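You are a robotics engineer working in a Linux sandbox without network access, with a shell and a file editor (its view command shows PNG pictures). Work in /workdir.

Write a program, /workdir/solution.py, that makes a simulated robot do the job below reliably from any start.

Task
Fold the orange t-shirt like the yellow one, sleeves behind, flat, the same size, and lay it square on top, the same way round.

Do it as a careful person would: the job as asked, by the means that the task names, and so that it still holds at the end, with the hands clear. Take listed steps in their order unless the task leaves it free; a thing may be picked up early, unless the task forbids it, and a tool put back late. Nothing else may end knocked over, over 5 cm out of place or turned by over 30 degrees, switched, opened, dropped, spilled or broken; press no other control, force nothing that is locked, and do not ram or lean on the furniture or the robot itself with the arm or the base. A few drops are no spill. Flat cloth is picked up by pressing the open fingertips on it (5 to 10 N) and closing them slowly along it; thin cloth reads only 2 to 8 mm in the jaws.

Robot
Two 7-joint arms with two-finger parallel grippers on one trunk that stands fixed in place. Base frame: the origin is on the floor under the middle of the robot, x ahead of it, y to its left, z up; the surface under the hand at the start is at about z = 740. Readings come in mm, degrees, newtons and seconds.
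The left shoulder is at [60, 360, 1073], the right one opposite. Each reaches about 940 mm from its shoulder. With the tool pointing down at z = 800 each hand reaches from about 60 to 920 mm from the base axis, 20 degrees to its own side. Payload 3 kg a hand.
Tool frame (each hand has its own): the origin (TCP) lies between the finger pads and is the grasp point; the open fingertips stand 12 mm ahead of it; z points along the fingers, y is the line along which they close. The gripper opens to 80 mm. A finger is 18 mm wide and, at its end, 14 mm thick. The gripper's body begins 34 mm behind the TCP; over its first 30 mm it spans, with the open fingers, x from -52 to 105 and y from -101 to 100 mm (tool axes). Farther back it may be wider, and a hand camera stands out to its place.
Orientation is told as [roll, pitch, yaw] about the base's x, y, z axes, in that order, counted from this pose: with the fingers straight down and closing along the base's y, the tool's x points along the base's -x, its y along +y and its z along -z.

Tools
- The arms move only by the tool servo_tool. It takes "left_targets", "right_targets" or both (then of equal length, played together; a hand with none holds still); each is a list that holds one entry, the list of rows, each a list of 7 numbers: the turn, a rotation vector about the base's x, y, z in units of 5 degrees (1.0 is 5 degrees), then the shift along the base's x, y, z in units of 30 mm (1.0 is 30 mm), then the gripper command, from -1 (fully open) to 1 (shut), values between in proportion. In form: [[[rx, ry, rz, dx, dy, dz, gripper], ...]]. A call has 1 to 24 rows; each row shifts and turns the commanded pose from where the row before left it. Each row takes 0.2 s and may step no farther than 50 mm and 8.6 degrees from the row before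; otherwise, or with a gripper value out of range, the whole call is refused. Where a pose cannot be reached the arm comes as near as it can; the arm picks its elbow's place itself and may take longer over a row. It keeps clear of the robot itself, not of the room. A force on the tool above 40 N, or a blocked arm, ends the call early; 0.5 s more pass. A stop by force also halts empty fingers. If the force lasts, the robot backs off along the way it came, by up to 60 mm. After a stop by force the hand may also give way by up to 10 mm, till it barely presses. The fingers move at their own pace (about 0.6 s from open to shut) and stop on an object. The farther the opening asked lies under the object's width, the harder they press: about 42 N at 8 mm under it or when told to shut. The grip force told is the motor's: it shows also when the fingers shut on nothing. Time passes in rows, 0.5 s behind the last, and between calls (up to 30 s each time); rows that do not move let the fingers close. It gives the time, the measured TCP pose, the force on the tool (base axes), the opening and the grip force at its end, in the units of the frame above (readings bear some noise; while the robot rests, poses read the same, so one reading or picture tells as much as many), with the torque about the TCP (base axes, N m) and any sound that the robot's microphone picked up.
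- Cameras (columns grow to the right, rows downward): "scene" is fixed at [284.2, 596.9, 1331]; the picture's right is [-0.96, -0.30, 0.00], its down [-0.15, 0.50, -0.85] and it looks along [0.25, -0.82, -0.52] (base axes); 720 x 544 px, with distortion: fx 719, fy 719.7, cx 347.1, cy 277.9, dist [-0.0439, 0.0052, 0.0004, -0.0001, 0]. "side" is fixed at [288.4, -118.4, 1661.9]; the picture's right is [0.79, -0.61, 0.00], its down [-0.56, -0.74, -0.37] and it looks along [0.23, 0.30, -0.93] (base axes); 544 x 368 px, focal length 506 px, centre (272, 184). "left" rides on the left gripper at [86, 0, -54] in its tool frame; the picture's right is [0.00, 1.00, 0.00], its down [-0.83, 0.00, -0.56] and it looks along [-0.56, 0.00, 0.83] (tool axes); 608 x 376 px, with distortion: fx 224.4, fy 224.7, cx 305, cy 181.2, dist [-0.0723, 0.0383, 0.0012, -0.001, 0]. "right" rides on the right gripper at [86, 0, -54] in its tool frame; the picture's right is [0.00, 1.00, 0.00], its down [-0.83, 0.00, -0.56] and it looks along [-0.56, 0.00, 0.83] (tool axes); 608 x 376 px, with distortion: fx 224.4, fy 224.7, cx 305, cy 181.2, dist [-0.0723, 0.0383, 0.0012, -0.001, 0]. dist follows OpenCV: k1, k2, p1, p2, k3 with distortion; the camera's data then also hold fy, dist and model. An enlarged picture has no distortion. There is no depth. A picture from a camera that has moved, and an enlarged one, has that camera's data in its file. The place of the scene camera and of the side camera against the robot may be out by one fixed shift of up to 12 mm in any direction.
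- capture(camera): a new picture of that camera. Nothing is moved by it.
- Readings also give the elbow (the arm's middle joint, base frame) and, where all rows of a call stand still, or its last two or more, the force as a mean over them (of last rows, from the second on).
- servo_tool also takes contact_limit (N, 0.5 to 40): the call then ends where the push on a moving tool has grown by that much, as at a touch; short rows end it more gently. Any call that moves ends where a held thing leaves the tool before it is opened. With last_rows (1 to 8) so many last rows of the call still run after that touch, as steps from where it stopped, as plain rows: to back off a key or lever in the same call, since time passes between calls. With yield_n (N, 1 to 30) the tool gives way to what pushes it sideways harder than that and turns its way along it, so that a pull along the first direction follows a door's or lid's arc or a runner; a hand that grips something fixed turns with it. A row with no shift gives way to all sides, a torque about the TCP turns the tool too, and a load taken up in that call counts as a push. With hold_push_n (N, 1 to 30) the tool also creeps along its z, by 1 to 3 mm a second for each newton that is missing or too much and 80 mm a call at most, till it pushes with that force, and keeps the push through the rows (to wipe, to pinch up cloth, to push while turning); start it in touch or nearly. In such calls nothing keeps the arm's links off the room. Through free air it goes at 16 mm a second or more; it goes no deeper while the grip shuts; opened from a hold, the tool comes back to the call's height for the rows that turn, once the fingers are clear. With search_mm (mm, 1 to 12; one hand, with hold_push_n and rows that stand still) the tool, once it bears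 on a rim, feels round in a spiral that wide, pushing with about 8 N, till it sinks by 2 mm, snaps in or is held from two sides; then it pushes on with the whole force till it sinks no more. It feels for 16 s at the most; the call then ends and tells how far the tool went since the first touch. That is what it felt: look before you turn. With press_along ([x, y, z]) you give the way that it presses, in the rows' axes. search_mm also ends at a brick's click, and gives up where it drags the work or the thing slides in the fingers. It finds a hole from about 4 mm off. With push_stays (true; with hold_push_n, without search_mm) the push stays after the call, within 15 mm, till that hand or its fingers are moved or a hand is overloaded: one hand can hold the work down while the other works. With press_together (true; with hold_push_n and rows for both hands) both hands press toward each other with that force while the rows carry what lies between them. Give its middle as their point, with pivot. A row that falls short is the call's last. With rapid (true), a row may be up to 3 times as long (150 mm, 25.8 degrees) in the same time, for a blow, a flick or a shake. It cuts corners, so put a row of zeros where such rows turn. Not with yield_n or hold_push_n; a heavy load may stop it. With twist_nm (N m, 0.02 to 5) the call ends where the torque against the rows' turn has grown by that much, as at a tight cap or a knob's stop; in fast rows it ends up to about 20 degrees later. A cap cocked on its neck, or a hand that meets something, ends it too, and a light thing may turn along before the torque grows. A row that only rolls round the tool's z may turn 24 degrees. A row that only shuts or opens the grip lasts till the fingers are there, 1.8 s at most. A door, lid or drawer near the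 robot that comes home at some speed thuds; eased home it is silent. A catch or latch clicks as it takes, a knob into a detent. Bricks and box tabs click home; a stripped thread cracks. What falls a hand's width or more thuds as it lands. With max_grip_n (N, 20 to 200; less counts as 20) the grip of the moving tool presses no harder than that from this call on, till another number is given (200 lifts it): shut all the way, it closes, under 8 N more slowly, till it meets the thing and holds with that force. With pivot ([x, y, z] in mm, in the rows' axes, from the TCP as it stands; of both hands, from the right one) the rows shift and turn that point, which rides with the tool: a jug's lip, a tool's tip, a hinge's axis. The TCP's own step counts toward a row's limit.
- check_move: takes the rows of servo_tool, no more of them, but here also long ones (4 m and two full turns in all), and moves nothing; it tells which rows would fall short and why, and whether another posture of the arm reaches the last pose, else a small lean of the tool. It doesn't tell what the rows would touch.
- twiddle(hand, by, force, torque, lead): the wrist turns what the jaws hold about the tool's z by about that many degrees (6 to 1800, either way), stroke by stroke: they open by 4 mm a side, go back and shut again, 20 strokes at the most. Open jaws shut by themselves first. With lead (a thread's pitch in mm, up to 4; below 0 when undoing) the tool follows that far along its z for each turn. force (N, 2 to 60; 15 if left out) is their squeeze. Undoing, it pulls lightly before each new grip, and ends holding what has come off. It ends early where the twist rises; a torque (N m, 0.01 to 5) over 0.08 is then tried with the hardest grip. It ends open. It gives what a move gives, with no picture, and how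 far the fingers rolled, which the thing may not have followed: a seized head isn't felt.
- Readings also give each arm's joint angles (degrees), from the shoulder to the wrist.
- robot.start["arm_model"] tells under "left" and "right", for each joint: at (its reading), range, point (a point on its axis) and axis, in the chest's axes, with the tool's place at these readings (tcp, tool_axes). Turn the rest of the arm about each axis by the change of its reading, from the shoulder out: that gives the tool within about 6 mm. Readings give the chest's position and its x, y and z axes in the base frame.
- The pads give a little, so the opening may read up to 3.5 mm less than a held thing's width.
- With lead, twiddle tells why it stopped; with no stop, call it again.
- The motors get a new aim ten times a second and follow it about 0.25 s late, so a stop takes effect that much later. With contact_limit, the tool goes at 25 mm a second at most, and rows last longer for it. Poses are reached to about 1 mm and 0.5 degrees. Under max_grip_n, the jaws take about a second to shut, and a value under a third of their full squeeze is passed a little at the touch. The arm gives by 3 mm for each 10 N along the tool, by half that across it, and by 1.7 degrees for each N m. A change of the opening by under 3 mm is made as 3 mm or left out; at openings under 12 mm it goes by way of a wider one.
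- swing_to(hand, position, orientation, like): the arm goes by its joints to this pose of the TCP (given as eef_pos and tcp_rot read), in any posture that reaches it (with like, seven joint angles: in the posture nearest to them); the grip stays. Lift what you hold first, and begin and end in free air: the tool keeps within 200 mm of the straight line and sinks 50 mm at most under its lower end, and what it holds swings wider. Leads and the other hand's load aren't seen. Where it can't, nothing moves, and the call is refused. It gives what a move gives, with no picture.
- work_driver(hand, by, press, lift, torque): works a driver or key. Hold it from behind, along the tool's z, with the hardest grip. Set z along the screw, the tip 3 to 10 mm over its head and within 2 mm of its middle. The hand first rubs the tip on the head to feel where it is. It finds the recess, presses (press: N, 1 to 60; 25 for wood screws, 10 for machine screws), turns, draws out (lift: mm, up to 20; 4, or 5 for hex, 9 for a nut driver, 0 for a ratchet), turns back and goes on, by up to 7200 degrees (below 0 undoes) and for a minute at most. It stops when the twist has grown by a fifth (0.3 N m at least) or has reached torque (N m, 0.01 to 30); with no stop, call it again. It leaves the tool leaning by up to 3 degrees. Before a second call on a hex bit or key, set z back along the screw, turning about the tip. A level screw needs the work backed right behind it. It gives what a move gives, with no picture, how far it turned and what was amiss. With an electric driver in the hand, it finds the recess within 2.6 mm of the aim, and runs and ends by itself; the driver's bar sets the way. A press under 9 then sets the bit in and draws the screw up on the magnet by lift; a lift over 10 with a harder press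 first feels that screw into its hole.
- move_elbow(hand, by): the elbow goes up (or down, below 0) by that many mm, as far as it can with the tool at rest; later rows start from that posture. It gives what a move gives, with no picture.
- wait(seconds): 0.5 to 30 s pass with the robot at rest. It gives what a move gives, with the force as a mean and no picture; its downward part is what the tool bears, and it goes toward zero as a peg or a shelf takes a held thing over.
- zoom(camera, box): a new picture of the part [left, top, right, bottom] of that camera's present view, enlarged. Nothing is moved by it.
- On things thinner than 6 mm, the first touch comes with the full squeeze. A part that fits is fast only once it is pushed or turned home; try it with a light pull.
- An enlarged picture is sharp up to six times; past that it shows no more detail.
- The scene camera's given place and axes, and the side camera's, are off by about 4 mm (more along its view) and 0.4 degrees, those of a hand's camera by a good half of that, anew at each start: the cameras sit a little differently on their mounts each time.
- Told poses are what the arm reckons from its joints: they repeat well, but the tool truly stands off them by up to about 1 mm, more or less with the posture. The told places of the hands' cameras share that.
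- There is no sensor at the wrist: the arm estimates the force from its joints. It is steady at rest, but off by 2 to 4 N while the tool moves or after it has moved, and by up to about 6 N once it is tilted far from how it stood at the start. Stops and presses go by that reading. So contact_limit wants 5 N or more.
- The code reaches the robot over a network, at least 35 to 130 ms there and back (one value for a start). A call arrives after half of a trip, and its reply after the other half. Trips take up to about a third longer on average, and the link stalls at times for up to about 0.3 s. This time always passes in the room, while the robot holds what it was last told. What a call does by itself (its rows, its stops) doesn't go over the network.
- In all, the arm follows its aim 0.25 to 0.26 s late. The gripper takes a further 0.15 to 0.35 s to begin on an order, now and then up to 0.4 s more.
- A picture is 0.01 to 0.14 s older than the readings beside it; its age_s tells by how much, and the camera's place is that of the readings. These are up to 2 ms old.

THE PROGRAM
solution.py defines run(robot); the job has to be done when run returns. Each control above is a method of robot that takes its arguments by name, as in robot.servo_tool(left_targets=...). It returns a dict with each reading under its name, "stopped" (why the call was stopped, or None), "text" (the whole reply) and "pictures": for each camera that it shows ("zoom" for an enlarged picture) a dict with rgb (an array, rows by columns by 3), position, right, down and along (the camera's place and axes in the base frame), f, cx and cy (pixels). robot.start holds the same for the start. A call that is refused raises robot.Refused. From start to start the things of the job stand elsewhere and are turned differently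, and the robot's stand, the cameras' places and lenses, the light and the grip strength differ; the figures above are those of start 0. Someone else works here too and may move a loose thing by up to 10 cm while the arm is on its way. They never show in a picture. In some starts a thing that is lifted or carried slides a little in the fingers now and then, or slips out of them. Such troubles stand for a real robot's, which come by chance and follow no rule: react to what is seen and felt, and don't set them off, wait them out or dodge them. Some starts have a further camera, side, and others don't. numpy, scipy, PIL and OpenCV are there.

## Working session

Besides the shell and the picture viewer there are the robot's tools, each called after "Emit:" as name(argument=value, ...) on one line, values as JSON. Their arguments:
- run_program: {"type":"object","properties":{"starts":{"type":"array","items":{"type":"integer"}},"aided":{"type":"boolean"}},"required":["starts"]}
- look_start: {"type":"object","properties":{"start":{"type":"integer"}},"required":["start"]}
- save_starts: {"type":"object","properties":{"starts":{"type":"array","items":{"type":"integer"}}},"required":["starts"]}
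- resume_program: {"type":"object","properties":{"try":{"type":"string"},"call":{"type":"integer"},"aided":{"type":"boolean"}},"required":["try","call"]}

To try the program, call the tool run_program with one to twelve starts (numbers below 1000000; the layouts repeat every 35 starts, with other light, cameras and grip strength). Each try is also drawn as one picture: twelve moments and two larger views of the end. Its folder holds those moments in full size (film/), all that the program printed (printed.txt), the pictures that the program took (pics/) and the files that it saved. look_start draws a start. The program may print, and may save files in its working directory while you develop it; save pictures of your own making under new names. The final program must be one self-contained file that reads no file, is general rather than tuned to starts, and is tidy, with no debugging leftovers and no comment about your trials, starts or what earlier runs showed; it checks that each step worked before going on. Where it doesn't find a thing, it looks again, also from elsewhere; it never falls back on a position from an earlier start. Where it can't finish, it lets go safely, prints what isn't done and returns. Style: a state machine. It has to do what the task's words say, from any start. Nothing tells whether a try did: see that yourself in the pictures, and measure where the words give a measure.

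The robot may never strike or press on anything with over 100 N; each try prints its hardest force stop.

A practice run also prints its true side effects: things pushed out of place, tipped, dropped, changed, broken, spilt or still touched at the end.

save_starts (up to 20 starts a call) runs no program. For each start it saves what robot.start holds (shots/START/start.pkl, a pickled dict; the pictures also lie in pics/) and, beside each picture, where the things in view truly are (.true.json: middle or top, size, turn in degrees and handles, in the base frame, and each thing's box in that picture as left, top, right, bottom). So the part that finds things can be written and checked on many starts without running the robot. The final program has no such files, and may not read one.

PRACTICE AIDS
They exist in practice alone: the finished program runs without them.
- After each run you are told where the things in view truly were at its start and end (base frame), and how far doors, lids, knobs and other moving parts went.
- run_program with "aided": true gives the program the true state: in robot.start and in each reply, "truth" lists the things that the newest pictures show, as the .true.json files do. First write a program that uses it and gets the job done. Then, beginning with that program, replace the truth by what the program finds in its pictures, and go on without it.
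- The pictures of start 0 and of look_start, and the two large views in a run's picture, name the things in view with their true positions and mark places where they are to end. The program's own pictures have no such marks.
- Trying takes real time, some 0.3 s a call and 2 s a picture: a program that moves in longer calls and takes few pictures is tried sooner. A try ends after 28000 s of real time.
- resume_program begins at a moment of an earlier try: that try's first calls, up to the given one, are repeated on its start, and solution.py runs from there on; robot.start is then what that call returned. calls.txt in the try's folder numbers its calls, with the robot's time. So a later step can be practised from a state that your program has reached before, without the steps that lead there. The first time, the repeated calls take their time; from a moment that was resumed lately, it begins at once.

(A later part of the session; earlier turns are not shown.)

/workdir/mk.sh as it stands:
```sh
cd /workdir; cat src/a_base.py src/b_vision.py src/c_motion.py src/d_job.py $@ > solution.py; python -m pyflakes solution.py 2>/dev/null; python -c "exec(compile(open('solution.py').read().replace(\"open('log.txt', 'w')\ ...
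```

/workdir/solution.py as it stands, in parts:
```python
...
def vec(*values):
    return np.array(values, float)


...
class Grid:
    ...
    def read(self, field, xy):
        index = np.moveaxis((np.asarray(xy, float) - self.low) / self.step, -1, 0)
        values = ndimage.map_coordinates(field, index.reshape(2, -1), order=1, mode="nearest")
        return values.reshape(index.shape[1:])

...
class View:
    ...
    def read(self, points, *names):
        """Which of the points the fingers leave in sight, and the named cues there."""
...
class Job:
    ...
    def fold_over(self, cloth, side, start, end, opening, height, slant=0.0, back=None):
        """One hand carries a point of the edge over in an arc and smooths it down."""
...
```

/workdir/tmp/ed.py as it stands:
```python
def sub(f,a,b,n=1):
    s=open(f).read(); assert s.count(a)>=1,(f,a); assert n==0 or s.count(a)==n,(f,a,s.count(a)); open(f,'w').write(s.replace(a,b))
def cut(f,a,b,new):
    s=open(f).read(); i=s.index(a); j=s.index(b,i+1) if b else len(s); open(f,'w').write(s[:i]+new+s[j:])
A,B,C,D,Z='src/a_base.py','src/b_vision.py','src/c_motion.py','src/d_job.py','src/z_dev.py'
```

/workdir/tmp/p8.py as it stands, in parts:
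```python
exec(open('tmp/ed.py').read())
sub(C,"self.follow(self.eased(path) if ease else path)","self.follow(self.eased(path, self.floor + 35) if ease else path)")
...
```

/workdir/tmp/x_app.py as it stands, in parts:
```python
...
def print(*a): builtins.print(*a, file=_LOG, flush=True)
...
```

```bash
cd /workdir && cat src/c_motion.py
```

```text
# ---------------------------------------------------------------- motion

Goal = namedtuple("Goal", "position rotation opening", defaults=(None, None, None))
Leg = namedtuple("Leg", "goals step rows", defaults=(48.0, 1))

OPEN, SHUT = 80.0, 0.0
ELBOW_OUT = [-45, 25, 50, 100, -20, 100, 0]
# Lowest points of the gripper's body and camera from the TCP, with the fingers straight down.
HOUSING = np.array([(x, y, 34) for x in (-30, 30) for y in (-101, -50, 50, 101)]
                   + [(-105, -15, 36), (-105, 15, 36), (52, 0, 34)], float)
CAMERA = vec(-86, 0, 54)
STRETCH = (225.0, 702.0)
ROOMY_STRETCH = (280.0, 702.0)
# Lean that keeps the wrists apart while both hands hold the strip or the packet.
SPLAY = 22.0


def shoulder_of(hand):
    return vec(60, 360 * SIDE[hand], 1073)


def span(hand, xy):
    """Level distance from the hand's shoulder."""
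    return np.linalg.norm(np.asarray(xy, float)[..., :2] - shoulder_of(hand)[:2], axis=-1)


def stretch(hand, position, rotation):
    """Distance from the shoulder to the wrist's bend at this pose."""
    fingers = rotation.apply([0, 0, -1])
    arm = position - 207 * fingers - shoulder_of(hand)
    along = arm @ fingers
    return np.hypot(along, np.linalg.norm(arm - along * fingers) - 88)


def overreach(hand, position, rotation, limits=STRETCH):
    """By how much the pose is too far for the arm (above 0) or too near (below 0)."""
    distance = stretch(hand, position, rotation)
    return distance - np.clip(distance, *limits)


def leaned(hand, position, rotation, floor, keep_jaws_level=False, limits=STRETCH):
    """The rotation, leaned as far as the arm needs to get there and the housing allows."""
    excess = overreach(hand, position, rotation, limits)
    if excess == 0:
        return rotation
    axis = np.sign(excess) * unit(np.cross(rotation.apply([0, 0, -1]), position - shoulder_of(hand)))
    if keep_jaws_level:
        closing = rotation.apply([0, 1, 0])
        axis = closing * np.sign(closing @ axis)
    options = [rotation]
    for angle in range(2, 62, 2):
        option = Rotation.from_rotvec(axis * angle, degrees=True) * rotation
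        if position[2] + option.apply(HOUSING)[:, 2].min() < floor + 5:
            break
        options.append(option)
    return min(options, key=lambda option: abs(overreach(hand, position, option, limits)))


def overlooking(hand, centre, radius, z):
    """The steepest pose in reach from which the hand's camera sees a level disc."""
    bearing = heading_of(vec(*centre) - shoulder_of(hand)[:2])
    for pitch in range(18, -25, -3):
        near, far = np.tan(np.radians(vec(-4, 45) - pitch))
        height = 2 * radius / (far - near)
        for yaw in (0, bearing / 2, bearing):
            rotation = rot(0, pitch, yaw)
            eye = vec(*(centre - height * (near + far) / 2 * direction(yaw)), z + height)
            goal = Goal(eye - rotation.apply(CAMERA), rotation, OPEN)
            if overreach(hand, goal.position, rotation) == 0:
                return goal
    return goal


def watching(hand, hang):
    """Three poses round the hanging shirt from which the hand's camera sees its lower half."""
    bearing = heading_of(hang - shoulder_of(hand)[:2])
    poses = [(heading, Goal(vec(*(hang - 270 * direction(heading)), TABLE + 275),
                            rot(0, -50, heading), OPEN))
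             for heading in bearing - SIDE[hand] * np.arange(18, 100, 2)]
    poses = [pose for pose in poses if overreach(hand, *pose[1][:2]) == 0][:27] or poses[:27]
    return [poses[0], poses[-1], poses[len(poses) // 2]]


def touchdown(target):
    """How far past the target's middle both hands can hang the packet."""
    return max((d for d in range(-120, 85, 5) if all(
        span(hand, target.world((78 * SIDE[hand], d))) < 917 for hand in HANDS)), default=-120)


def pinching(hand, place, rotation, opening, top, floor):
    """The goal at which the open fingertips touch cloth of that height."""
    rotation = leaned(hand, vec(*place, top + 12), rotation, floor, keep_jaws_level=True)
    lift = 9 * abs(rotation.apply([1, 0, 0])[2])
    return Goal(vec(*place, top + lift) - 12 * rotation.apply([0, 0, -1]), rotation, opening)


def between(start, end, step=48.0, rows=1):
    """Goals row by row from start to end, short enough for the servo."""
    turns = {hand: (end[hand].rotation * start[hand].rotation.inv()).as_rotvec() for hand in end}
    shifts = {hand: end[hand].position - start[hand].position for hand in end}
    count = int(np.ceil(max(rows, *(np.linalg.norm(v) / step - 1e-6 for v in shifts.values()),
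                            *(np.degrees(np.linalg.norm(v)) / 8.4 - 1e-6 for v in turns.values()))))
    return [{hand: Goal(start[hand].position + shifts[hand] * k / count,
                        Rotation.from_rotvec(turns[hand] * k / count) * start[hand].rotation,
                        end[hand].opening) for hand in end} for k in range(1, count + 1)]


class Arms:
    """Both arms, moved by absolute goals."""

    def __init__(self, robot):
        self.robot = robot
        self.reading = robot.start
        self.floor = TABLE
        self.aim, self.wanted, self.neutral = {}, {}, {}
        for hand in HANDS:
            self.aim[hand] = Goal(opening=OPEN)
            self.settle(hand)

    def position(self, hand):
        return vec(*self.reading[hand + "_eef_pos"])

    def holds(self, hand):
        return self.aim[hand].opening == SHUT and self.reading[hand + "_width"] > 0.7

    def settle(self, hand):
        """Takes the measured pose as the commanded one."""
        self.wanted[hand] = rot(*self.reading[hand + "_tcp_rot"])
        self.aim[hand] = Goal(self.position(hand), self.wanted[hand], self.aim[hand].opening)

    def view(self, hand):
        picture = self.robot.capture(camera=hand)["pictures"][hand]
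        view = View(picture, self.neutral.get(hand))
        self.neutral[hand] = view.neutral
        return view

    def move(self, *legs, ease=False):
        """Runs through the legs; what a goal leaves out stays as it was."""
        hands = [hand for hand in HANDS if any(hand in leg.goals for leg in legs)]
        now = {hand: self.aim[hand] for hand in hands}
        path = []
        for leg in legs:
            end = {hand: self.complete(hand, leg.goals.get(hand, Goal()), now[hand])
                   for hand in hands}
            path += between(now, end, leg.step, leg.rows)
            now = end
        self.follow(self.eased(path, self.floor + 35) if ease else path)

    def complete(self, hand, goal, before):
        opening = before.opening if goal.opening is None else goal.opening
        if goal.position is None and goal.rotation is None:
            return before._replace(opening=opening)
        position = before.position if goal.position is None else vec(*goal.position)
        if goal.rotation is not None:
            self.wanted[hand] = goal.rotation
        return Goal(position, leaned(hand, position, self.wanted[hand], self.floor), opening)

    def follow(self, path):
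        """Sends the rows; after one that falls short it goes on with the next."""
        last, shortfalls, cramped = path[-1], 0, 0
        while path and shortfalls <= 12:
            path = between(self.aim, path[0], 49.5) + path[1:]
            done = min(len(path), 24)
            self.reading = self.robot.servo_tool(**{
                hand + "_targets": [self.rows(hand, path[:done])] for hand in last})
            stopped, text = self.reading["stopped"], self.reading["text"]
            short = re.search(r"out of reach.*?row (\d+)", text)
            if short:
                done, shortfalls = int(short.group(1)), shortfalls + 1
            self.aim.update(path[done - 1])
            if short or stopped:
                for hand in last:
                    self.settle(hand)
            if stopped:
                raise (Bump if "force" in stopped else Trouble)(stopped)
            if short and "robot's body" in text and cramped < 2:
                here = {hand: self.aim[hand] for hand in last}
                path, cramped = self.eased([here, *path[done - 1:]], self.floor), cramped + 1
            else:
                path = path[done:]
        if any(np.linalg.norm(self.position(hand) - last[hand].position) > 30 for hand in last):
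            raise Trouble("a place is out of reach")

    def eased(self, path, floor):
        """The same path, leaned so that a tightly bent arm does not meet itself."""
        steps = [{hand: goal._replace(rotation=leaned(hand, *goal[:2], floor, limits=ROOMY_STRETCH))
                  for hand, goal in step.items()} for step in path]
        return [row for start, end in zip([self.aim, *steps], steps) for row in between(start, end, 49.5)]

    def rows(self, hand, path):
        rows, before = [], self.aim[hand]
        for goal in (step[hand] for step in path):
            turn = (goal.rotation * before.rotation.inv()).as_rotvec(degrees=True) / 5
            shift = (goal.position - before.position) / 30
            rows.append([*map(float, turn), *map(float, shift), float(1 - goal.opening / 40)])
            before = goal
        return rows

    def unwind(self, hand, always=False):
        """Brings the elbow outward before the shoulder or the wrist winds up to its stop."""
        joints = self.reading[hand + "_joint angles"]
        wound = joints[2] < -25 or (joints[1] < 0 and abs(joints[0]) > 80) or joints[5] < -20
        if wound or always:
            self.swing(hand, self.position(hand))

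    def swing(self, hand, position):
        """Goes there by the joints, into the posture with the elbow outward."""
        with suppress(self.robot.Refused):
            self.reading = self.robot.swing_to(hand=hand, position=position.tolist(),
                                               orientation=self.reading[hand + "_tcp_rot"], like=ELBOW_OUT)
            self.settle(hand)

    def raised(self, hands, by):
        return Leg({hand: Goal(self.aim[hand].position + (0, 0, by)) for hand in hands})

    def feel(self, hand, lowest):
        """Lowers the fingertips slowly till they touch; gives the height of what they met."""
        while self.position(hand)[2] - 12 > lowest:
            rows = [[0, 0, 0, 0, 0, -2.5 / 30, 1 - self.aim[hand].opening / 40]] * 20
            self.reading = self.robot.servo_tool(contact_limit=7, **{hand + "_targets": [rows]})
            self.settle(hand)
            if self.reading["stopped"]:
                break
        height = self.position(hand)[2] - 11
        self.move(self.raised([hand], 80))
        return height

    def press(self, hands, force):
        """Goes up or down a little till each hand's fingertips bear on the cloth."""
        for _ in range(6):
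            missing = {hand: force - self.reading[hand + "_ft_force"][2] for hand in hands}
            if all(-5 < value < 3 for value in missing.values()):
                return
            self.move(Leg({hand: Goal(self.aim[hand].position - (0, 0, np.clip(value * 0.5, -6, 4)))
                           for hand, value in missing.items()}))

    def pinch_up(self, hands):
        """Presses and shuts the fingers; if they judder on the table, it goes on from there."""
        for _ in range(5):
            with suppress(Bump):
                self.press(hands, 8.5)
                return self.move(grip(hands, SHUT))
            for hand in hands:
                if self.reading[hand + "_width"] > 12:
                    self.aim[hand] = self.aim[hand]._replace(opening=self.reading[hand + "_width"])
        raise Trouble("the fingers do not slide shut")


def grip(hands, opening):
    return Leg({hand: Goal(opening=opening) for hand in hands})


def pause(hands, seconds):
    return Leg({hand: Goal() for hand in hands}, rows=round(seconds / 0.2))


def parked(hand):
    return Goal((600, 480 * SIDE[hand], 950), rot(), OPEN)


def abreast(frame, half, d, z, tilt=0.0, opening=None, step=48.0):
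    """Both hands side by side across the frame, closing along it, with the cameras outward."""
    return Leg({hand: Goal(frame.at(SIDE[hand] * half, d, z),
                           rot(0, -tilt, frame.heading - 90 * SIDE[hand]), opening)
                for hand in HANDS}, step)


# ---------------------------------------------------------------- choice of places

def best_place(table, needs, reaches, headings):
    """The frame that best keeps the needed points on bare table and within reach.

    needs: (u, d, distance from the table's edge, from things, from tall things, weight)
    reaches: (hands of which one must get there, u, d, longest span)
    """
    origins = Grid((200, -450), (950, 400), 10.0).xy.reshape(-1, 2)
    best = []
    for heading in headings:
        axes = Frame((0, 0), heading)
        cost = np.full(len(origins), 0.6 * heading ** 2)
        for u, d, *distances, weight in needs:
            places = origins + axes.world((u, d))
            for field, least in zip(("inland", "room", "headroom"), distances):
                cost += weight * np.maximum(least - table.read(field, places), 0) ** 2
        for hands, u, d, longest in reaches:
            places = origins + axes.world((u, d))
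            spans = np.min([span(hand, places) for hand in hands], axis=0)
            cost += 2 * np.maximum(spans - longest, 0) ** 2
            cost += 0.01 * np.maximum(spans - longest + 150, 0) ** 2
            cost += 2 * np.maximum(270 - places[:, 0], 0) ** 2
            cost += 0.1 * np.maximum(345 - spans, 0) ** 2
        best.append((cost.min(), heading, origins[np.argmin(cost)]))
    _, heading, origin = min(best, key=lambda option: option[0])
    return Frame(origin, heading)


def folding_place(table):
    """Where the collar is to lie while the shirt is folded."""
    needs, reaches = [(0, d, 0, 150, 0, 1) for d in (150, 300)], []
    for side in (1, -1):
        needs += [(side * u, *rest) for u, *rest in (
            (55, 0, 15, 30, 0, 1), (80, 10, 5, 100, 0, 1), (146, 45, 10, 60, 0, 1),
            (228, 120, 22, 25, 120, 0.6), (215, 180, 15, 20, 0, 0.3), (160, 250, 20, 40, 0, 1),
            (160, 340, 20, 40, 0, 1), (160, 430, 25, 70, 80, 1), (60, 430, 25, 75, 80, 1))]
        reaches += [([HAND_AT[side]], side * 146, 440, 905), ([HAND_AT[side]], side * 68, 30, 780),
                    (HANDS, side * 140, 385, 850), (HANDS, side * 55, 385, 865)]
    return best_place(table, needs, reaches, range(-45, 46, 5))


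def laying_place(table, sleeve_side):
    """Where the hands let go of the shirt that they have drawn out by its diagonal.

    If it is known which hand holds the sleeve, the shoulders are left easy to take.
    """
    needs, reaches = [(0, 0, 20, 40, 0, 0.5), (0, -130, 0, 120, 0, 1)], []
    for side in (1, -1):
        needs += [(side * 222, 0, -50 if side == -sleeve_side else 15, 0, 130, 2)]
        reaches += [([HAND_AT[side]], side * 222, d, 800) for d in (0, -330)]
    for side in [sleeve_side] if sleeve_side else [1, -1]:
        needs += [(side * 248, -63, 15, 0, 0, 0.5), (side * 185, -215, 20, 0, 0, 1),
                  (-side * 90, -290, 15, 20, 0, 1), (-side * 100, -130, 0, 10, 0, 0.3)]
    if sleeve_side:
        side = sleeve_side
        needs += [(side * 248, -63, 35, 110, 0, 2), (-side * 23, -250, 35, 110, 0, 2),
                  (side * 185, -215, 0, 30, 0, 1), (side * 222, 0, 0, 110, 0, 1),
                  (-side * 222, 0, -50, 40, 0, 0.5)]
        reaches += [([HAND_AT[side]], side * 248, -63, 770), ([HAND_AT[-side]], -side * 23, -250, 770)]
    return best_place(table, needs, reaches, range(-45, 46, 5))


def hanging_place(table):
    """Where the shirt is held up: over bare table, and within easy reach of both hands."""
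    needs = [(0, 0, 170, 120, 0, 1)]
    reaches = [([hand], 0, 0, 690) for hand in HANDS] + [(HANDS, 0, -280, 900)]
    return best_place(table, needs, reaches, [0]).origin
```

```bash
cd /workdir && sed -n 1,420p src/d_job.py
```

```text
# ---------------------------------------------------------------- the job

class Job:
    """A state machine: each state checks what it is handed and names the next state."""

    ATTEMPTS = 5

    def __init__(self, robot):
        self.arms = Arms(robot)
        self.table = None
        self.pile = None
        self.pile_top = None
        self.shirt_at = None
        self.holder = None
        self.corner_held = False
        self.sleeve_side = 0
        self.hang = None
        self.diagonal = None
        self.frame = None
        self.cloth = None
        self.untouched = True
        self.drawn_out = False
        self.tried = []
        self.pile_home = None
        self.folded = set()
        self.bulge = None
        self.nudges = 0

    def run(self):
        in_the_air = (self.take_corner, self.change_hands, self.lay_out)
        essential = (self.begin, self.pick_up, self.push_pile_back)
        latest = {self.take_off: 1300, self.pick_up: 1700}
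        state, visits = self.begin, Counter()
        while state is not None:
            name = state.__name__
            visits[name] += 1
            if self.arms.reading["t"] > latest.get(state, np.inf):
                raise Trouble("it did not come out neat in several tries")
            if visits[name] > self.ATTEMPTS * (2 if state in essential else 1):
                if state in essential:
                    raise Trouble(f"{name} keeps failing")
                self.let_go()
                state = self.pick_up
                continue
            print("state:", name)
            try:
                state, done = state(), state
                if done == self.pick_up:
                    visits.clear()
            except Trouble as trouble:
                print("trouble:", trouble)
                self.let_go()
                if isinstance(trouble, Spoilt) or state in in_the_air:
                    state = self.pick_up

    def give_up(self):
        self.let_go()
        if self.pile_is_away():
            with suppress(Trouble, self.arms.robot.Refused):
                self.push_pile(self.pile.frame.local(self.pile_home)[1])

    # ------------------------------------------------------------ looking

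    def survey(self):
        """Maps the table from two heights of view with both hand cameras."""
        for shift in (0, 120, -120):
            views = []
            for x, z, pitch in ((490, 1230, 20), (600, 1250, 0)):
                self.arms.move(Leg({hand: Goal((x, 80 + shift + 190 * SIDE[hand], z), rot(0, pitch), OPEN)
                                    for hand in HANDS}))
                views += [self.arms.view(hand) for hand in HANDS]
            table = Table(views, self.table)
            if len(table.shirt) > 500 and len(table.pile) > 500:
                self.table = table
                self.shirt_at = table.shirt.mean(0)
                if self.pile and np.linalg.norm(table.pile.mean(0) - self.pile.frame.origin) > 30:
                    self.pile.frame = Frame(table.pile.mean(0), self.pile.frame.heading)
                return
            if len(table.shirt) > 500 and self.pile and self.pile.share_of(table.shirt) > 0.4:
                self.shirt_at = table.shirt.mean(0)
                return
        raise Trouble("the shirt and the pile are not both in sight")

    def view_from_above(self, centre, radius, z, hand=None):
        hand = hand or min(HANDS, key=lambda h: span(h, centre))
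        self.arms.move(Leg({hand: overlooking(hand, centre, radius, z), OTHER[hand]: parked(OTHER[hand])}))
        for each in HANDS:
            self.arms.unwind(each)
        return self.arms.view(hand)

    def look(self, radius=280, z=TABLE + 6):
        """The whole shirt from above; where it is not, the table is searched again."""
        for attempt in range(4):
            view = self.view_from_above(self.shirt_at, radius + 25 * attempt, z)
            cloth = Cloth(view, self.shirt_at, z)
            if cloth.area < 12000:
                self.survey()
                continue
            self.shirt_at = cloth.middle()
            if cloth.whole:
                return cloth
        raise Trouble("the shirt is not in sight")

    def measure_pile(self):
        """The yellow shirt's outline; the first time, its height is felt as well."""
        centre = self.table.pile.mean(0) if self.pile is None else self.pile.frame.origin
        for _ in range(4):
            level = TABLE + 30 if self.pile_top is None else self.pile_top - 17
            view = self.view_from_above(centre, 200, level, "left")
            outline = yellow_points(view, centre, level)
            if outline is None:
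                self.survey()
                centre = self.table.pile.mean(0)
                continue
            self.pile = Square(outline)
            centre = self.pile.frame.origin
            if self.pile_top is not None:
                return
            self.arms.move(Leg({"left": Goal(vec(*centre, TABLE + 120), rot(), 40)}))
            height = self.arms.feel("left", TABLE + 10)
            self.pile_top = height if TABLE + 12 < height < TABLE + 100 else None
        raise Trouble("the pile is not in sight")

    # ------------------------------------------------------------ handling

    def is_clear(self, goal):
        """Whether fingers and housing keep off the pile and off tall things at this goal."""
        tips = [(x, side * (goal.opening / 2 + 14), -12) for x in (-9, 9) for side in (1, -1)]
        points = goal.position + goal.rotation.apply(np.vstack([HOUSING, tips]))
        on_pile = (self.pile.outside(points) < 10) & (points[:, 2] < self.pile_top)
        on_tall = (self.table.read("headroom", points) < 15) & (points[:, 2] < TALL)
        return not (on_pile | on_tall).any()

    def pinch_goal(self, hand, place, rotation, opening, top=TABLE + 4):
        """The goal for a pinch at this place, or None where the hand has no room."""
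        goal = pinching(hand, place, rotation, opening, top, self.arms.floor)
        in_reach = overreach(hand, goal.position, goal.rotation) < 8
        return goal if in_reach and self.table.read("inland", place) > 5 and self.is_clear(goal) else None

    def pinch(self, cloth, down):
        """Presses the open fingertips on the cloth at each hand's goal and shuts them."""
        arms = self.arms
        pair = len(down) == 2
        nearest = min(goal.position[0] for goal in down.values())

        def above(height, x=0, apart=0, rows=1):
            return Leg({hand: goal._replace(position=goal.position + (
                pair * max(0, x - nearest), pair * apart * SIDE[hand], height))
                for hand, goal in down.items()}, rows=rows)

        # Near the trunk the hands come in low from in front, or the shoulders wind up.
        idle = {hand: parked(hand) for hand in HANDS if hand not in down}
        arms.move(Leg({**idle, **above(125, 430, 45).goals}))
        for hand in down:
            arms.unwind(hand)
        arms.move(above(70, 380), above(62))
        for hand, goal in down.items():
            if cloth is not None and not cloth.still_at(arms.view(hand), goal.position - (0, 0, 12)):
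                raise Trouble("the shirt is not where it was")
        with suppress(Bump):
            arms.move(above(12), above(-4, rows=3))
        if any(arms.position(hand)[2] > goal.position[2] + 15 for hand, goal in down.items()):
            raise Trouble("something is under the hand")
        arms.pinch_up(down)
        self.check_grip(down)

    def check_grip(self, hands):
        if not all(self.arms.holds(hand) for hand in hands):
            raise Trouble("there is no cloth in the fingers")

    def let_go(self):
        """Puts down on the table whatever is held, and lifts the open hands."""
        arms = self.arms
        arms.floor = TABLE
        holding = [hand for hand in HANDS if arms.holds(hand)]
        try:
            if holding and max(arms.position(hand)[2] for hand in holding) > TABLE + 130:
                place = laying_place(self.table, 0)
                self.shirt_at = place.world((0, -150))
                if len(holding) == 2:
                    half = np.linalg.norm(arms.position("left") - arms.position("right")) / 2
                    legs = [abreast(place, half, d, z, 15) for d, z in ((-280, 1150), (-50, 810))]
                else:
                    hand = holding[0]
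                    arms.unwind(hand)
                    legs = [Leg({OTHER[hand]: parked(OTHER[hand])})]
                    legs += [Leg({hand: Goal(place.at(0, d, z), rot(0, 0, -45 * SIDE[hand]))})
                             for d, z in ((-260, 1150), (-30, 800))]
                arms.move(*legs)
        except Trouble as trouble:
            print("trouble:", trouble)
        try:
            arms.move(grip(HANDS, 50), Leg({hand: Goal(
                vec(*arms.position(hand)[:2], max(arms.position(hand)[2], TABLE + 190))) for hand in HANDS}))
        except Trouble as trouble:
            print("trouble:", trouble)
        for hand in HANDS:
            if arms.position(hand)[2] > TABLE + 110:
                arms.unwind(hand)
            else:
                arms.swing(hand, arms.position(hand) + (120, 30 * SIDE[hand], 170))

    def draw(self, cloth, yoke):
        """Lifts the shirt by its shoulders and draws it toward the robot, flat and face down."""
        arms = self.arms
        half, inset = SHOULDER_GRIP
        down = {}
        for hand in HANDS:
            places = yoke.world([(SIDE[hand] * (half - u), inset + d - u / 2)
                                 for u in (0, 12, 24, 36) for d in range(0, 16, 3)])
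            rotation = rot(0, 0, wrap(yoke.heading) - 90 * SIDE[hand])
            goals = (self.pinch_goal(hand, place, rotation, 44)
                     for place in places[cloth.grid.read(cloth.depth, places) > 6])
            down[hand] = next(filter(None, goals), None)
        if None in down.values():
            raise Spoilt("there is no room for the hands")
        self.pinch(cloth, down)
        half = np.linalg.norm(down["left"].position - down["right"].position) / 2
        self.frame = frame = folding_place(self.table)
        far = max((d for d in range(400, 470, 5) if all(
            span(hand, frame.world((SIDE[hand] * half, d))) < 910 for hand in HANDS)), default=400)
        half = min(half, SHOULDER_GRIP[0]) + 2
        arms.move(arms.raised(HANDS, 150), abreast(frame, half, 230, TABLE + 450),
                  abreast(frame, half, far - 15, TABLE + 450), pause(HANDS, 0.4))
        self.check_grip(HANDS)
        arms.move(abreast(frame, half, far, TABLE + 400), abreast(frame, half, inset + 14, TABLE + 28),
                  grip(HANDS, 36))
        arms.move(arms.raised(HANDS, 90))
        self.shirt_at = frame.world((0, LENGTH / 2))

    def fold_over(self, cloth, side, start, end, opening, height, slant=0.0, back=None):
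        """One hand carries a point of the edge over in an arc and smooths it down."""
        frame = self.frame
        hand = HAND_AT[side]
        far = {h: max(span(h, frame.world(start)), span(h, frame.world(end))) for h in HANDS}
        if far[hand] > max(790, far[OTHER[hand]]):
            hand = OTHER[hand]
        shifts = [vec(-side * u, d) for u in range(0, 60, 4) for d in range(-40, 41, 4)]
        for shift in sorted(shifts, key=np.linalg.norm):
            place = frame.world(start + shift)
            outer = frame.world(start + shift + (side * (opening / 2 + 12), 0))
            if cloth.grid.read(cloth.depth, place) < 6 or self.table.read("inland", outer) < -8:
                continue
            goal = self.pinch_goal(hand, place, rot(0, 0, frame.heading + slant), opening)
            if goal:
                break
        else:
            raise Spoilt("there is no room for the hand")
        start, end = start + shift, end + shift * (-1, 1)
        while span(hand, frame.world(end)) > 866 and end[1] > LENGTH - 70:
            end = end - (0, 2)
        self.pinch(cloth, {hand: goal})
        radius, onward = np.linalg.norm(end - start) / 2, unit(end - start)
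        arc = [Goal(frame.at(*(start + (end - start) * (1 - np.cos(angle)) / 2),
                             TABLE + 17 + height * radius * np.sin(angle) + 14 * angle / np.pi),
                    rot(0, 0, frame.heading + slant * (1 - angle / np.pi)))
               for angle in np.radians([45, 90, 135, 180])]
        if end[1] > LENGTH / 2:
            onward = vec(-side, 0)
        stroke = 22
        if back is not None:
            arc += [Goal(frame.at(*(end + back) / 2, TABLE + 50)), Goal(frame.at(*back, TABLE + 36))]
            end, onward, stroke = back, vec(side, 0), 10
        self.arms.move(*(Leg({hand: goal}, 30) for goal in arc), grip([hand], 26),
                       Leg({hand: Goal(frame.at(*(end + stroke * onward), TABLE + 36))}),
                       Leg({hand: Goal(frame.at(*(end + (stroke + 3) * onward), TABLE + 130))}))

    def fold_sleeve(self, cloth, side, points):
        """The lower sleeve is doubled back, or its weight would drag it out when the packet hangs."""
        start = points[np.argmax(points @ (side, 0.1))] + (-17 * side, 2)
        lower = side < 0
        end = vec(side * (self.pile.width - (17 if lower else -1)) - start[0], start[1] - (10 if lower else 13))
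        self.fold_over(cloth, side, start, end, 44, 0.7, back=vec(side * 33, end[1] + 9) if lower else None)

    def fold_hem(self, cloth, side, points):
        corner = points[np.argmax(points @ (side, 0.15))]
        slant = np.clip(heading_of((corner[1] - 205, corner[0] - 25 * side)), -30, 30)
        start = corner + Frame((0, 0), slant).world((-14 * side, -16))[::-1]
        end = vec(side * (self.pile.width - HALF_WIDTH + 31), LENGTH - 18)
        self.fold_over(cloth, side, start, end, 40, 0.8, slant)
        self.folded.add(side)

    def pinch_pair(self, cloth, frame, d, half, top, splay):
        """Both hands pinch across the strip or the packet; next to the pile one stands steeper."""
        for leans in ((splay, splay), (14, 26), (26, 14), (4, 26), (26, 4)):
            goals = {hand: abreast(frame, half, d, top, lean).goals[hand] for hand, lean in zip(HANDS, leans)}
            down = {hand: self.pinch_goal(hand, goal.position[:2], goal.rotation, 44, top)
                    for hand, goal in goals.items()}
            if None not in down.values():
                return self.pinch(cloth, down)
        raise Spoilt("there is no room for the hands")

    def transfer(self, cloth, packet):
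        """Takes the packet by its fold and draws it onto the pile from the far side."""
        arms, target, top, inset = self.arms, self.pile.frame, self.pile_top, 14
        frame = packet.frame.moved(d=-packet.length / 2)
        local = frame.local(cloth.points)
        fold = local[local[:, 1] < 45, 0]
        frame = frame.moved(u=(fold.min() + fold.max()) / 2)
        half = np.clip(np.ptp(fold) / 2 - 8, 66, 75)
        splay = SPLAY + 0.45 * (75 - half)
        self.pinch_pair(cloth, frame, inset, half - 2, TABLE + 16, splay)
        high = top + self.pile.length + 4
        far, end = touchdown(target), inset + 15 - packet.length / 2
        arms.move(abreast(frame, half, inset + 25, TABLE + 120, splay),
                  abreast(frame, half, inset + 130, high + 25, splay))
        arms.floor = top
        arms.move(abreast(target, half, far - 40, high + 15, splay),
                  abreast(target, half, far, high - 2, splay), pause(HANDS, 0.6))
        self.check_grip(HANDS)
        arms.move(abreast(target, half, end + 8, top + 44, splay, step=30),
                  abreast(target, half, end, top + 34, splay), grip(HANDS, 30))
        arms.move(arms.raised(HANDS, 70))
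        arms.floor = TABLE
        arms.move(Leg({"right": Goal(arms.aim["right"].position + (0, -200, 80))}))
        self.shirt_at = target.origin

    def push_pile(self, by):
        """Open fingers push the pile along itself by its lowest shirt.

        On the way out the packet lies on the pile. The hand then leans away from it, and the
        fingertips skim the table, or they would ride up on the shirt's round edge.
        """
        arms, frame, way = self.arms, self.pile.frame, np.sign(by)
        edge = self.pile.length / 2 + 8
        hand, lean, low = "left", 0, 8
        if by > 0:
            in_reach = span("right", frame.world((0, by - edge))) < 860
            hand, lean, low = ("right", 22, 1.5) if in_reach else ("left", 12, 1.5)

        def tips(travel, height, step=48.0):
            place = frame.world((0, way * (travel - edge)))
            return Leg({hand: pinching(hand, place, rot(0, -lean, frame.heading), OPEN,
                                       TABLE + height, TABLE - 5)}, step)

        arms.move(Leg({OTHER[hand]: parked(OTHER[hand])}), tips(20, 170))
        arms.unwind(hand, always=by > 0)
        arms.move(tips(-20, 110), tips(-20, 20))
        for _ in range(5):
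            travel = way * frame.local(arms.position(hand))[1] + edge
            with suppress(Bump):
                arms.move(tips(max(travel - 5, -20), low, 8), tips(abs(by), low, 6))
                break
        arms.move(tips(abs(by) - 25, 16, 25), tips(abs(by) - 30, 160))
        self.pile.frame = frame.moved(d=by)

    def pile_is_away(self):
        return self.pile_home is not None and self.pile.frame.local(self.pile_home)[1] > 42

    # ------------------------------------------------------------ states

    def begin(self):
        self.arms.move(Leg({hand: Goal((540, 260 * SIDE[hand], 1150), rot(0, 10), OPEN) for hand in HANDS}))
        for hand in HANDS:
            self.arms.unwind(hand, always=True)
        self.survey()
        self.measure_pile()
        return self.pick_up

    def pick_up(self):
        """Lifts the shirt by a sleeve if one can be told, else by a corner that stands out."""
        if not self.untouched:
            self.survey()
        cloth = self.look(210 if self.untouched else 280, TABLE + 8)
        if self.pile.share_of(cloth.points) > 0.45:
            return self.take_off
        options = []
        for frame, side, misfit in (cloth.find(YOKE), cloth.find(FLANK)):
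            place = frame.world((side * SLEEVE_GRIP[0], SLEEVE_GRIP[1]))
            if misfit < 4 and cloth.grid.read(cloth.depth, place) > 4:
                hand = HAND_AT[-side if cloth.face_up else side]
                options.append((hand, place, frame.heading + 90 - 30 * side, True))
        if self.drawn_out:
            place, heading = cloth.blunt_end()
            options.append((min(HANDS, key=lambda hand: span(hand, place)), place, heading, True))
        for place, heading in cloth.loose_corners():
            hand = "right" if span("right", place) < max(830, span("left", place)) else "left"
            options.append((hand, place, heading, False))
        for hand, place, heading, known in options:
            goals = [self.pinch_goal(hand, place, rot(0, 0, wrap(heading + turn, 0, 180)), 35)
                     for turn in (0, 20, -20, 45, -45, 90)]
            tried = sum(np.linalg.norm(place - other) < 20 for other in self.tried)
            if any(goals) and tried < 2:
                break
        else:
            raise Trouble("there is no corner to take")
        self.tried.append(place)
        self.pinch(cloth, {hand: next(filter(None, goals))})
        self.tried, self.drawn_out = [], False
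        self.holder, self.corner_held = hand, known or self.untouched
        self.sleeve_side = SIDE[hand] if self.corner_held else 0
        self.untouched = False
        self.arms.move(self.arms.raised([hand], 100), Leg({hand: Goal(rotation=rot())}))
        return self.take_corner

    def take_corner(self):
        """The free hand takes the lowest tip of the hanging shirt."""
        arms, holder, taker = self.arms, self.holder, OTHER[self.holder]
        self.hang = hanging_place(self.table)
        poses = watching(taker, self.hang)
        approach = poses[-1][0]
        for turn, plumb in ((180, 0.4), (125, 0.0), (70, 0.0)):
            held = Goal(vec(*self.hang, TABLE + 650), rot(0, 0, approach + turn * SIDE[taker]))
            arms.move(Leg({holder: held, taker: poses[0][1]}), pause(HANDS, 1.6))
            views = []
            for _, pose in poses:
                arms.move(Leg({taker: pose}))
                views.append(arms.view(taker))
            self.check_grip([holder])
            tip = lowest_tip(views, arms.position(holder), plumb)
            self.diagonal = arms.position(holder)[2] - tip[2]
            rotation = rot(0, -70, approach)
            ahead, place = rotation.apply([0, 0, -1]), tip + (0, 0, 16)
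            arms.move(Leg({taker: Goal(place - 110 * ahead, rotation)}),
                      Leg({taker: Goal(place + 5 * ahead)}, 30), grip([taker], SHUT))
            if arms.holds(taker):
                across = self.corner_held and DIAGONAL[0] < self.diagonal < DIAGONAL[1]
                return self.lay_out if across else self.change_hands
```

```bash
cd /workdir && sed -n 420,700p src/d_job.py; sed -n 1059p solution.py
```

```text
                return self.lay_out if across else self.change_hands
            arms.move(grip([taker], OPEN), Leg({taker: Goal(place - 130 * ahead)}))
        raise Trouble("the hanging tip was missed")

    def change_hands(self):
        """Leaves the shirt to the hand that took its lowest tip, which is surely a corner."""
        arms, holder = self.arms, self.holder
        half = np.clip(self.diagonal / 2 - 40, 90, 200)
        arms.move(abreast(Frame(self.hang, 0), half, 0, TABLE + 420))
        self.check_grip(HANDS)
        outward = arms.aim[holder].position + (0, 120 * SIDE[holder], 40)
        arms.move(grip([holder], OPEN), Leg({holder: Goal(outward)}))
        self.holder, self.corner_held, self.sleeve_side = OTHER[holder], True, 0
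        return self.take_corner

    def lay_out(self):
        """Draws the shirt out by its diagonal and lays it down with the shoulders free."""
        arms = self.arms
        half = (self.diagonal - 15) / 2
        place = laying_place(self.table, self.sleeve_side)
        end = abreast(place, half - 2, 0, TABLE + 30)
        for hand, goal in end.goals.items():
            if self.table.read("room", goal.position) < 130:
                end.goals[hand] = goal._replace(position=vec(*goal.position[:2], self.pile_top + 28))
        arms.move(abreast(place, half - 32, -260, TABLE + 390), abreast(place, half, -340, TABLE + 330))
        self.check_grip(HANDS)
        arms.move(end, grip(HANDS, 36))
        arms.move(arms.raised(HANDS, 90))
        self.shirt_at, self.drawn_out = place.world((0, -130)), not self.sleeve_side
        # A sleeve that was caught in the air is twisted, and would spoil the hold on its shoulder.
        return self.draw_flat if self.sleeve_side else self.pick_up

    def draw_flat(self):
        """Finds the shoulders of the shirt that was laid out, and draws it flat by them."""
        self.survey()
        cloth = self.look()
        yoke, _, misfit = cloth.find(YOKE)
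        if cloth.face_up or misfit > 4.5 or abs(wrap(yoke.heading)) > 75:
            return self.pick_up
        self.draw(cloth, yoke)
        return self.check_flat

    def check_flat(self):
        """The body has to lie flat and face down, and the collar may not be tucked under."""
        cloth = self.look()
        frame, errors = cloth.find_body(self.frame)
        collar = frame.world(trace(YOKE[2:], 10)[0])
        misfit = abs(cloth.grid.read(cloth.depth, collar[self.table.read("inland", collar) > -8]))
        if cloth.face_up or np.percentile(errors, 85) > 14 or misfit.sum() > 17 * len(collar):
            return self.pick_up
        self.frame, self.cloth, self.folded = frame, cloth, set()
        return self.fold_sides

    def fold_sides(self):
        """Folds the sleeves onto the back, then the hem corners, till a strip is left."""
        for _ in range(9):
            cloth, self.cloth = self.cloth or self.look(), None
            local = self.frame.local(cloth.points)
            upper, lower = local[local[:, 1] < 225], local[local[:, 1] > 260]
            if cloth.face_up or min(len(upper), len(lower)) < 4000:
                return self.pick_up
            folds = [(fold, side, points)
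                     for fold, points, spare in ((self.fold_sleeve, upper, 60), (self.fold_hem, lower, 20))
                     for side in (-1, 1)
                     if (side * points[:, 0]).max() > self.pile.width / 2 + spare
                     or (fold == self.fold_hem and side not in self.folded)]
            if not folds:
                self.cloth = cloth
                return self.turn_over
            fold, side, points = folds[0]
            fold(cloth, side, points)
        return self.pick_up

    def turn_over(self):
        """Both hands bring the collar end over onto the hem, so that the front comes on top."""
        arms = self.arms
        cloth, self.cloth = self.cloth or self.look(), None
        box, width, length = box_of(cloth.points, self.frame.heading)
        if length < 0.7 * LENGTH:
            return self.carry
        if length > LENGTH + 35 or abs(width - self.pile.width) > 30 or cloth.area < 0.81 * width * length:
            raise Spoilt("the strip is out of shape")
        local = box.local(cloth.points)
        collar, hem = (box.world(((band[:, 0].min() + band[:, 0].max()) / 2, d))
                       for d in (45 - length / 2, length / 2 - 70)
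                       for band in [local[abs(local[:, 1] - d) < 20]])
        frame, half, splay = Frame(collar, heading_of(hem - collar)).moved(d=-45), 68, SPLAY + 3
        on_table = next((d for d in range(28, 80, 2) if self.table.read(
            "inland", frame.world([(-half, d), (half, d)])).min() > 18), 80)
        off_shoulders = next((d for d in range(28, 64, 2) if all(
            span(hand, frame.world((SIDE[hand] * half, d))) > 305 for hand in HANDS)), 64)
        inset = max(on_table, off_shoulders)

        def landing(pull):
            """Where the hands let go; a pull takes up slack, which has to be made good."""
            return 2 * self.pile.length - inset - 25 - pull + min(pull, 24)

        def across(d, z, opening=None, step=49.0, apart=0, lean=0):
            return abreast(frame, half + apart, d, TABLE + z, splay + lean, opening, step)

        def fits(d, z):
            return all(self.is_clear(goal) and span(hand, goal.position) < 828
                       for hand, goal in across(d, z, 30).goals.items())

        # Drawing the strip toward the robot keeps the hem in reach and the hands off the pile.
        pulls = [0] + [pull for pull in range(30, 240, 10) if frame.world((0, inset - pull))[0] > 250]
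        pull = next((pull for pull in pulls if fits(landing(pull) + 60, 35)), min(pulls[-1], 60))
        start, end = inset - pull, landing(pull)
        rise = next((rise for rise in range(0, 40, 4) if fits(end + 35, 35 + rise)), 0)
        onward = next((d for d in (60, 50, 40) if fits(end + d, 40 + rise)), 35)
        self.pinch_pair(cloth, frame, inset, half - 1, TABLE + 8, splay)
        radius = (end - start) / 2
        # Leaning farther on the way keeps the wrists from bending backward.
        legs = [across(start, 40, step=40, lean=7)] if pull else []
        legs += [across(start + radius * (1 - np.cos(angle)),
                        25 + 0.8 * radius * np.sin(angle) + (10 + rise) * angle / np.pi, lean=lean)
                 for angle, lean in zip(np.radians([60, 120, 180]), (13, 13, 0))]
        arms.move(*legs, grip(HANDS, 30), across(end + onward, 40 + rise, step=25),
                  across(end + onward, 140, apart=60), ease=True)
        self.shirt_at = frame.world((0, end - 60))
        return self.carry

    def carry(self):
        """Lays the packet on the pile; a pile that the right hand cannot span is drawn near."""
        cloth = self.look(200, TABLE + 14)
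        packet, self.nudges = Packet(cloth, self.frame.heading), 0
        if self.pile.share_of(cloth.points) > 0.45:
            return self.smooth
        if not packet.matches(self.pile, 40):
            return self.pick_up
        self.measure_pile()
        pile = self.pile.frame
        if (touchdown(pile) < 65 and self.pile_home is None
                and span("left", pile.world((0, self.pile.length / 2 + 27))) < 830):
            return self.draw_pile_near
        self.transfer(cloth, packet)
        return self.smooth

    def draw_pile_near(self):
        """If a short way will nearly do, the pile is drawn no farther than it may stay."""
        self.pile_home = self.pile.frame.origin
        wanted = 80 - touchdown(self.pile.frame)
        self.push_pile(-(min(wanted, 140) if wanted > 50 else min(wanted, 34)))
        return self.carry

    def smooth(self):
        """Pats the packet down from its fold toward its collar."""
        arms, frame, top = self.arms, self.pile.frame, self.pile_top

        def tips(d, height, step=48.0):
            return Leg({"left": pinching("left", frame.world((0, d)), rot(0, 0, frame.heading), 60,
                                         top + height, top + 30)}, step)

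        arms.move(Leg({"right": parked("right"), **tips(-80, 120).goals}))
        arms.unwind("left")
        with suppress(Bump):
            arms.move(*(leg for d in (-80, -40, 0, 40)
                        for leg in (tips(d, 62), tips(d, 18, 15), tips(d, 62))))
        arms.move(arms.raised(["left"], 70))
        return self.check_pile

    def check_pile(self):
        """The packet has to cover the pile squarely, collar up, with nothing sticking out."""
        pile = self.pile
        cloth = self.look(200, self.pile_top + 12)
        packet = Packet(cloth, pile.frame.heading)
        local, aside = pile.frame.local(cloth.points), pile.outside(cloth.pile)
        beyond = np.concatenate([local.max(0), -local.min(0)]) - np.tile((pile.width, pile.length), 2) / 2
        in_place = np.count_nonzero((aside > 25) & (aside < 60)) < 300 and beyond.min() > -22
        self.bulge = packet.bulge(pile)
        print("edges beyond the pile's:", beyond.round())
        if in_place and packet.face_up and packet.collar_in_middle():
            if 9 < self.bulge.excess < 45 and self.nudges < 3:
                return self.square_up
            if (packet.matches(pile, 23) and abs(packet.frame.heading - pile.frame.heading) < 7
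                    and beyond.max() < 14.5 and self.bulge.excess < 13):
                return self.push_pile_back
        self.cloth = cloth
        return self.take_off

    def square_up(self):
        """Two fingertips scoop in what stands out at a side of the packet, each time farther."""
        arms, pile, (excess, side, line, d) = self.arms, self.pile, self.bulge
        rotation = rot(0, -12 * side, pile.frame.heading - 90)

        def tips(u, height, step=48.0):
            place = pile.frame.world((side * u, np.clip(d, -70, 70)))
            return Leg({"left": pinching("left", place, rotation, 40, self.pile_top + height, TABLE)}, step)

        rim, inside = pile.width / 2 + 13, line + 3 - 7 * self.nudges
        self.nudges += 1
        outside = max(line + excess + 23, rim + 3)
        start = tips(outside, -8, 24).goals["left"]
        if overreach("left", start.position, start.rotation) < 8:
            arms.move(tips(outside, 120))
            arms.unwind("left")
            with suppress(Bump):
                arms.move(tips(outside, 40), tips(outside, -8, 24), tips(rim, 0, 8), tips(inside, 2, 6))
            arms.move(tips(line + 16, 10), tips(line + 20, 130))
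        return self.check_pile

    def take_off(self):
        """Takes a badly laid packet off the pile by its shoulder, to be folded anew."""
        cloth, self.cloth = self.cloth or self.look(200, self.pile_top + 12), None
        if self.pile.share_of(cloth.points) < 0.3:
            return self.pick_up
        places = cloth.grid.xy[cloth.depth > min(26, cloth.depth.max() - 1)]
        amiss = np.maximum(span("left", places) - 820, 0) + np.maximum(self.pile.outside(places) + 15, 0)
        place = places[np.argmax(self.pile.frame.local(places) @ (0.5, 1) - 3 * amiss)]
        rotation = rot(0, 0, self.pile.frame.heading)
        self.pinch(cloth, {"left": pinching("left", place, rotation, 40, self.pile_top + 14, self.pile_top)})
        self.holder, self.corner_held, self.sleeve_side = "left", False, 0
        self.arms.move(self.arms.raised(["left"], 300))
        return self.take_corner

    def push_pile_back(self):
        """Pushes a pile that was drawn near back to its place; the packet shows how far it went."""
        if not self.pile_is_away():
            return None
        frame = self.pile.frame
        before = self.look(200, self.pile_top + 12).middle()
        self.push_pile(frame.local(self.pile_home)[1])
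        self.shirt_at = self.pile.frame.origin
        went = self.look(200, self.pile_top + 12).middle() - before
        self.pile.frame = Frame(frame.origin + went, frame.heading)
        return self.push_pile_back


def run(robot):
    job = Job(robot)
    try:
        job.run()
        print("The orange t-shirt lies folded on the pile.")
    except (Trouble, robot.Refused) as trouble:
        job.give_up()
        print("Not done: the orange t-shirt does not lie neatly folded on the pile;", trouble)
        end = vec(side * (self.pile.width - (17 if lower else -1)) - start[0], start[1] - (10 if lower else 13))
```

```bash
cd /workdir && cat > tmp/p9.py <<'EOF'
exec(open('tmp/ed.py').read())
sub(D, """        end = vec(side * (self.pile.width - (17 if lower else -1)) - start[0], start[1] - (10 if lower else 13))
        self.fold_over(cloth, side, start, end, 44, 0.7, back=vec(side * 33, end[1] + 9) if lower else None)
""", """        mirrored = vec(side * self.pile.width - start[0], start[1])
        end = mirrored + ((-17 * side, -10) if lower else (side, -13))
        back = vec(side * 33, end[1] + 9) if lower else None
        self.fold_over(cloth, side, start, end, 44, 0.7, back=back)
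""")
EOF
python tmp/p9.py && sh mk.sh && python tmp/mock.py 2>&1 | head -30; awk '{ if (length($0)>110) print FILENAME": "FNR": "length($0) }' solution.py; python - <<'EOF'
import ast,re
s=open('/workdir/solution.py').read()
t=ast.parse(s)
names=set()
for n in ast.walk(t):
    if isinstance(n,(ast.FunctionDef,ast.ClassDef)): names.add(n.name)
for n in t.body:
    if isinstance(n,ast.Assign):
        for x in ast.walk(n.targets[0]):
            if isinstance(x,ast.Name): names.add(x.id)
    if isinstance(n,(ast.Import,ast.ImportFrom)):
        for a in n.names: names.add(a.asname or a.name)
for n in sorted(names):
    if len(re.findall(r'\b'+re.escape(n)+r'\b',s))<2: print('unused',n)
for a in sorted(set(re.findall(r'self\.(\w+)',s))):
    if len(re.findall(r'\b'+a+r'\b',s))<2: print('attr',a)
EOF
cp -r src src_043; cp solution.py tmp/solution_043.py; head -40 solution.py
```

```text
state: begin
state: pick_up
state: take_corner
state: lay_out
state: draw_flat
state: check_flat
state: fold_sides
state: turn_over
state: carry
state: draw_pile_near
state: carry
state: smooth
state: check_pile
edges beyond the pile's: [  2. -20.  12.   9.]
state: square_up
state: check_pile
edges beyond the pile's: [  2. -20.  12.   9.]
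state: square_up
state: check_pile
edges beyond the pile's: [  2. -20.  12.   9.]
state: square_up
state: check_pile
edges beyond the pile's: [  2. -20.  12.   9.]
state: push_pile_back
state: push_pile_back
state: push_pile_back
state: push_pile_back
state: push_pile_back
Traceback (most recent call last):
  File "/workdir/tmp/mock.py", line 37, in <module>
"""Fold the orange t-shirt like the yellow one and lay it on the pile.

The shirt is hung up by a sleeve and the opposite hem corner, which shakes it out, and is
laid down. It is then taken by the shoulders and drawn flat, face down. Sleeves and sides
are folded onto its back, the collar end is turned over onto the hem, and both hands carry
the packet to the pile. The hand cameras check the outcome of every step.

Lengths are in mm, angles in degrees, forces in N.
"""
import re
from collections import Counter, namedtuple
from contextlib import suppress

import cv2
import numpy as np
from scipy import ndimage, optimize
from scipy.spatial.transform import Rotation

HANDS = ("left", "right")
SIDE = {"left": 1, "right": -1}
OTHER = {"left": "right", "right": "left"}
HAND_AT = {1: "left", -1: "right"}
TABLE = 740.0
TALL = TABLE + 86

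# The flat shirt as (u, d): u across from its middle, d from the collar tips to the hem.
LENGTH = 430.0
HALF_WIDTH = 160.0
SHOULDER = (132.0, 38.0)
YOKE = [(195, 187), (247, 105), SHOULDER, (52, 0), (30, 13), (0, 18),
        (-30, 13), (-52, 0), (-115, 30)]
BODY = [(HALF_WIDTH, 215), (HALF_WIDTH, LENGTH), (-HALF_WIDTH, LENGTH), (-HALF_WIDTH, 215)]
FLANK = BODY[::-1] + YOKE[:3]
NECK = [(70, 9), *YOKE[3:8], (-70, 9)]
SHOULDER_GRIP = (146.0, 67.0)
SLEEVE_GRIP = (230.0, 111.0)
DIAGONAL = (425.0, 525.0)


class Trouble(Exception):
```

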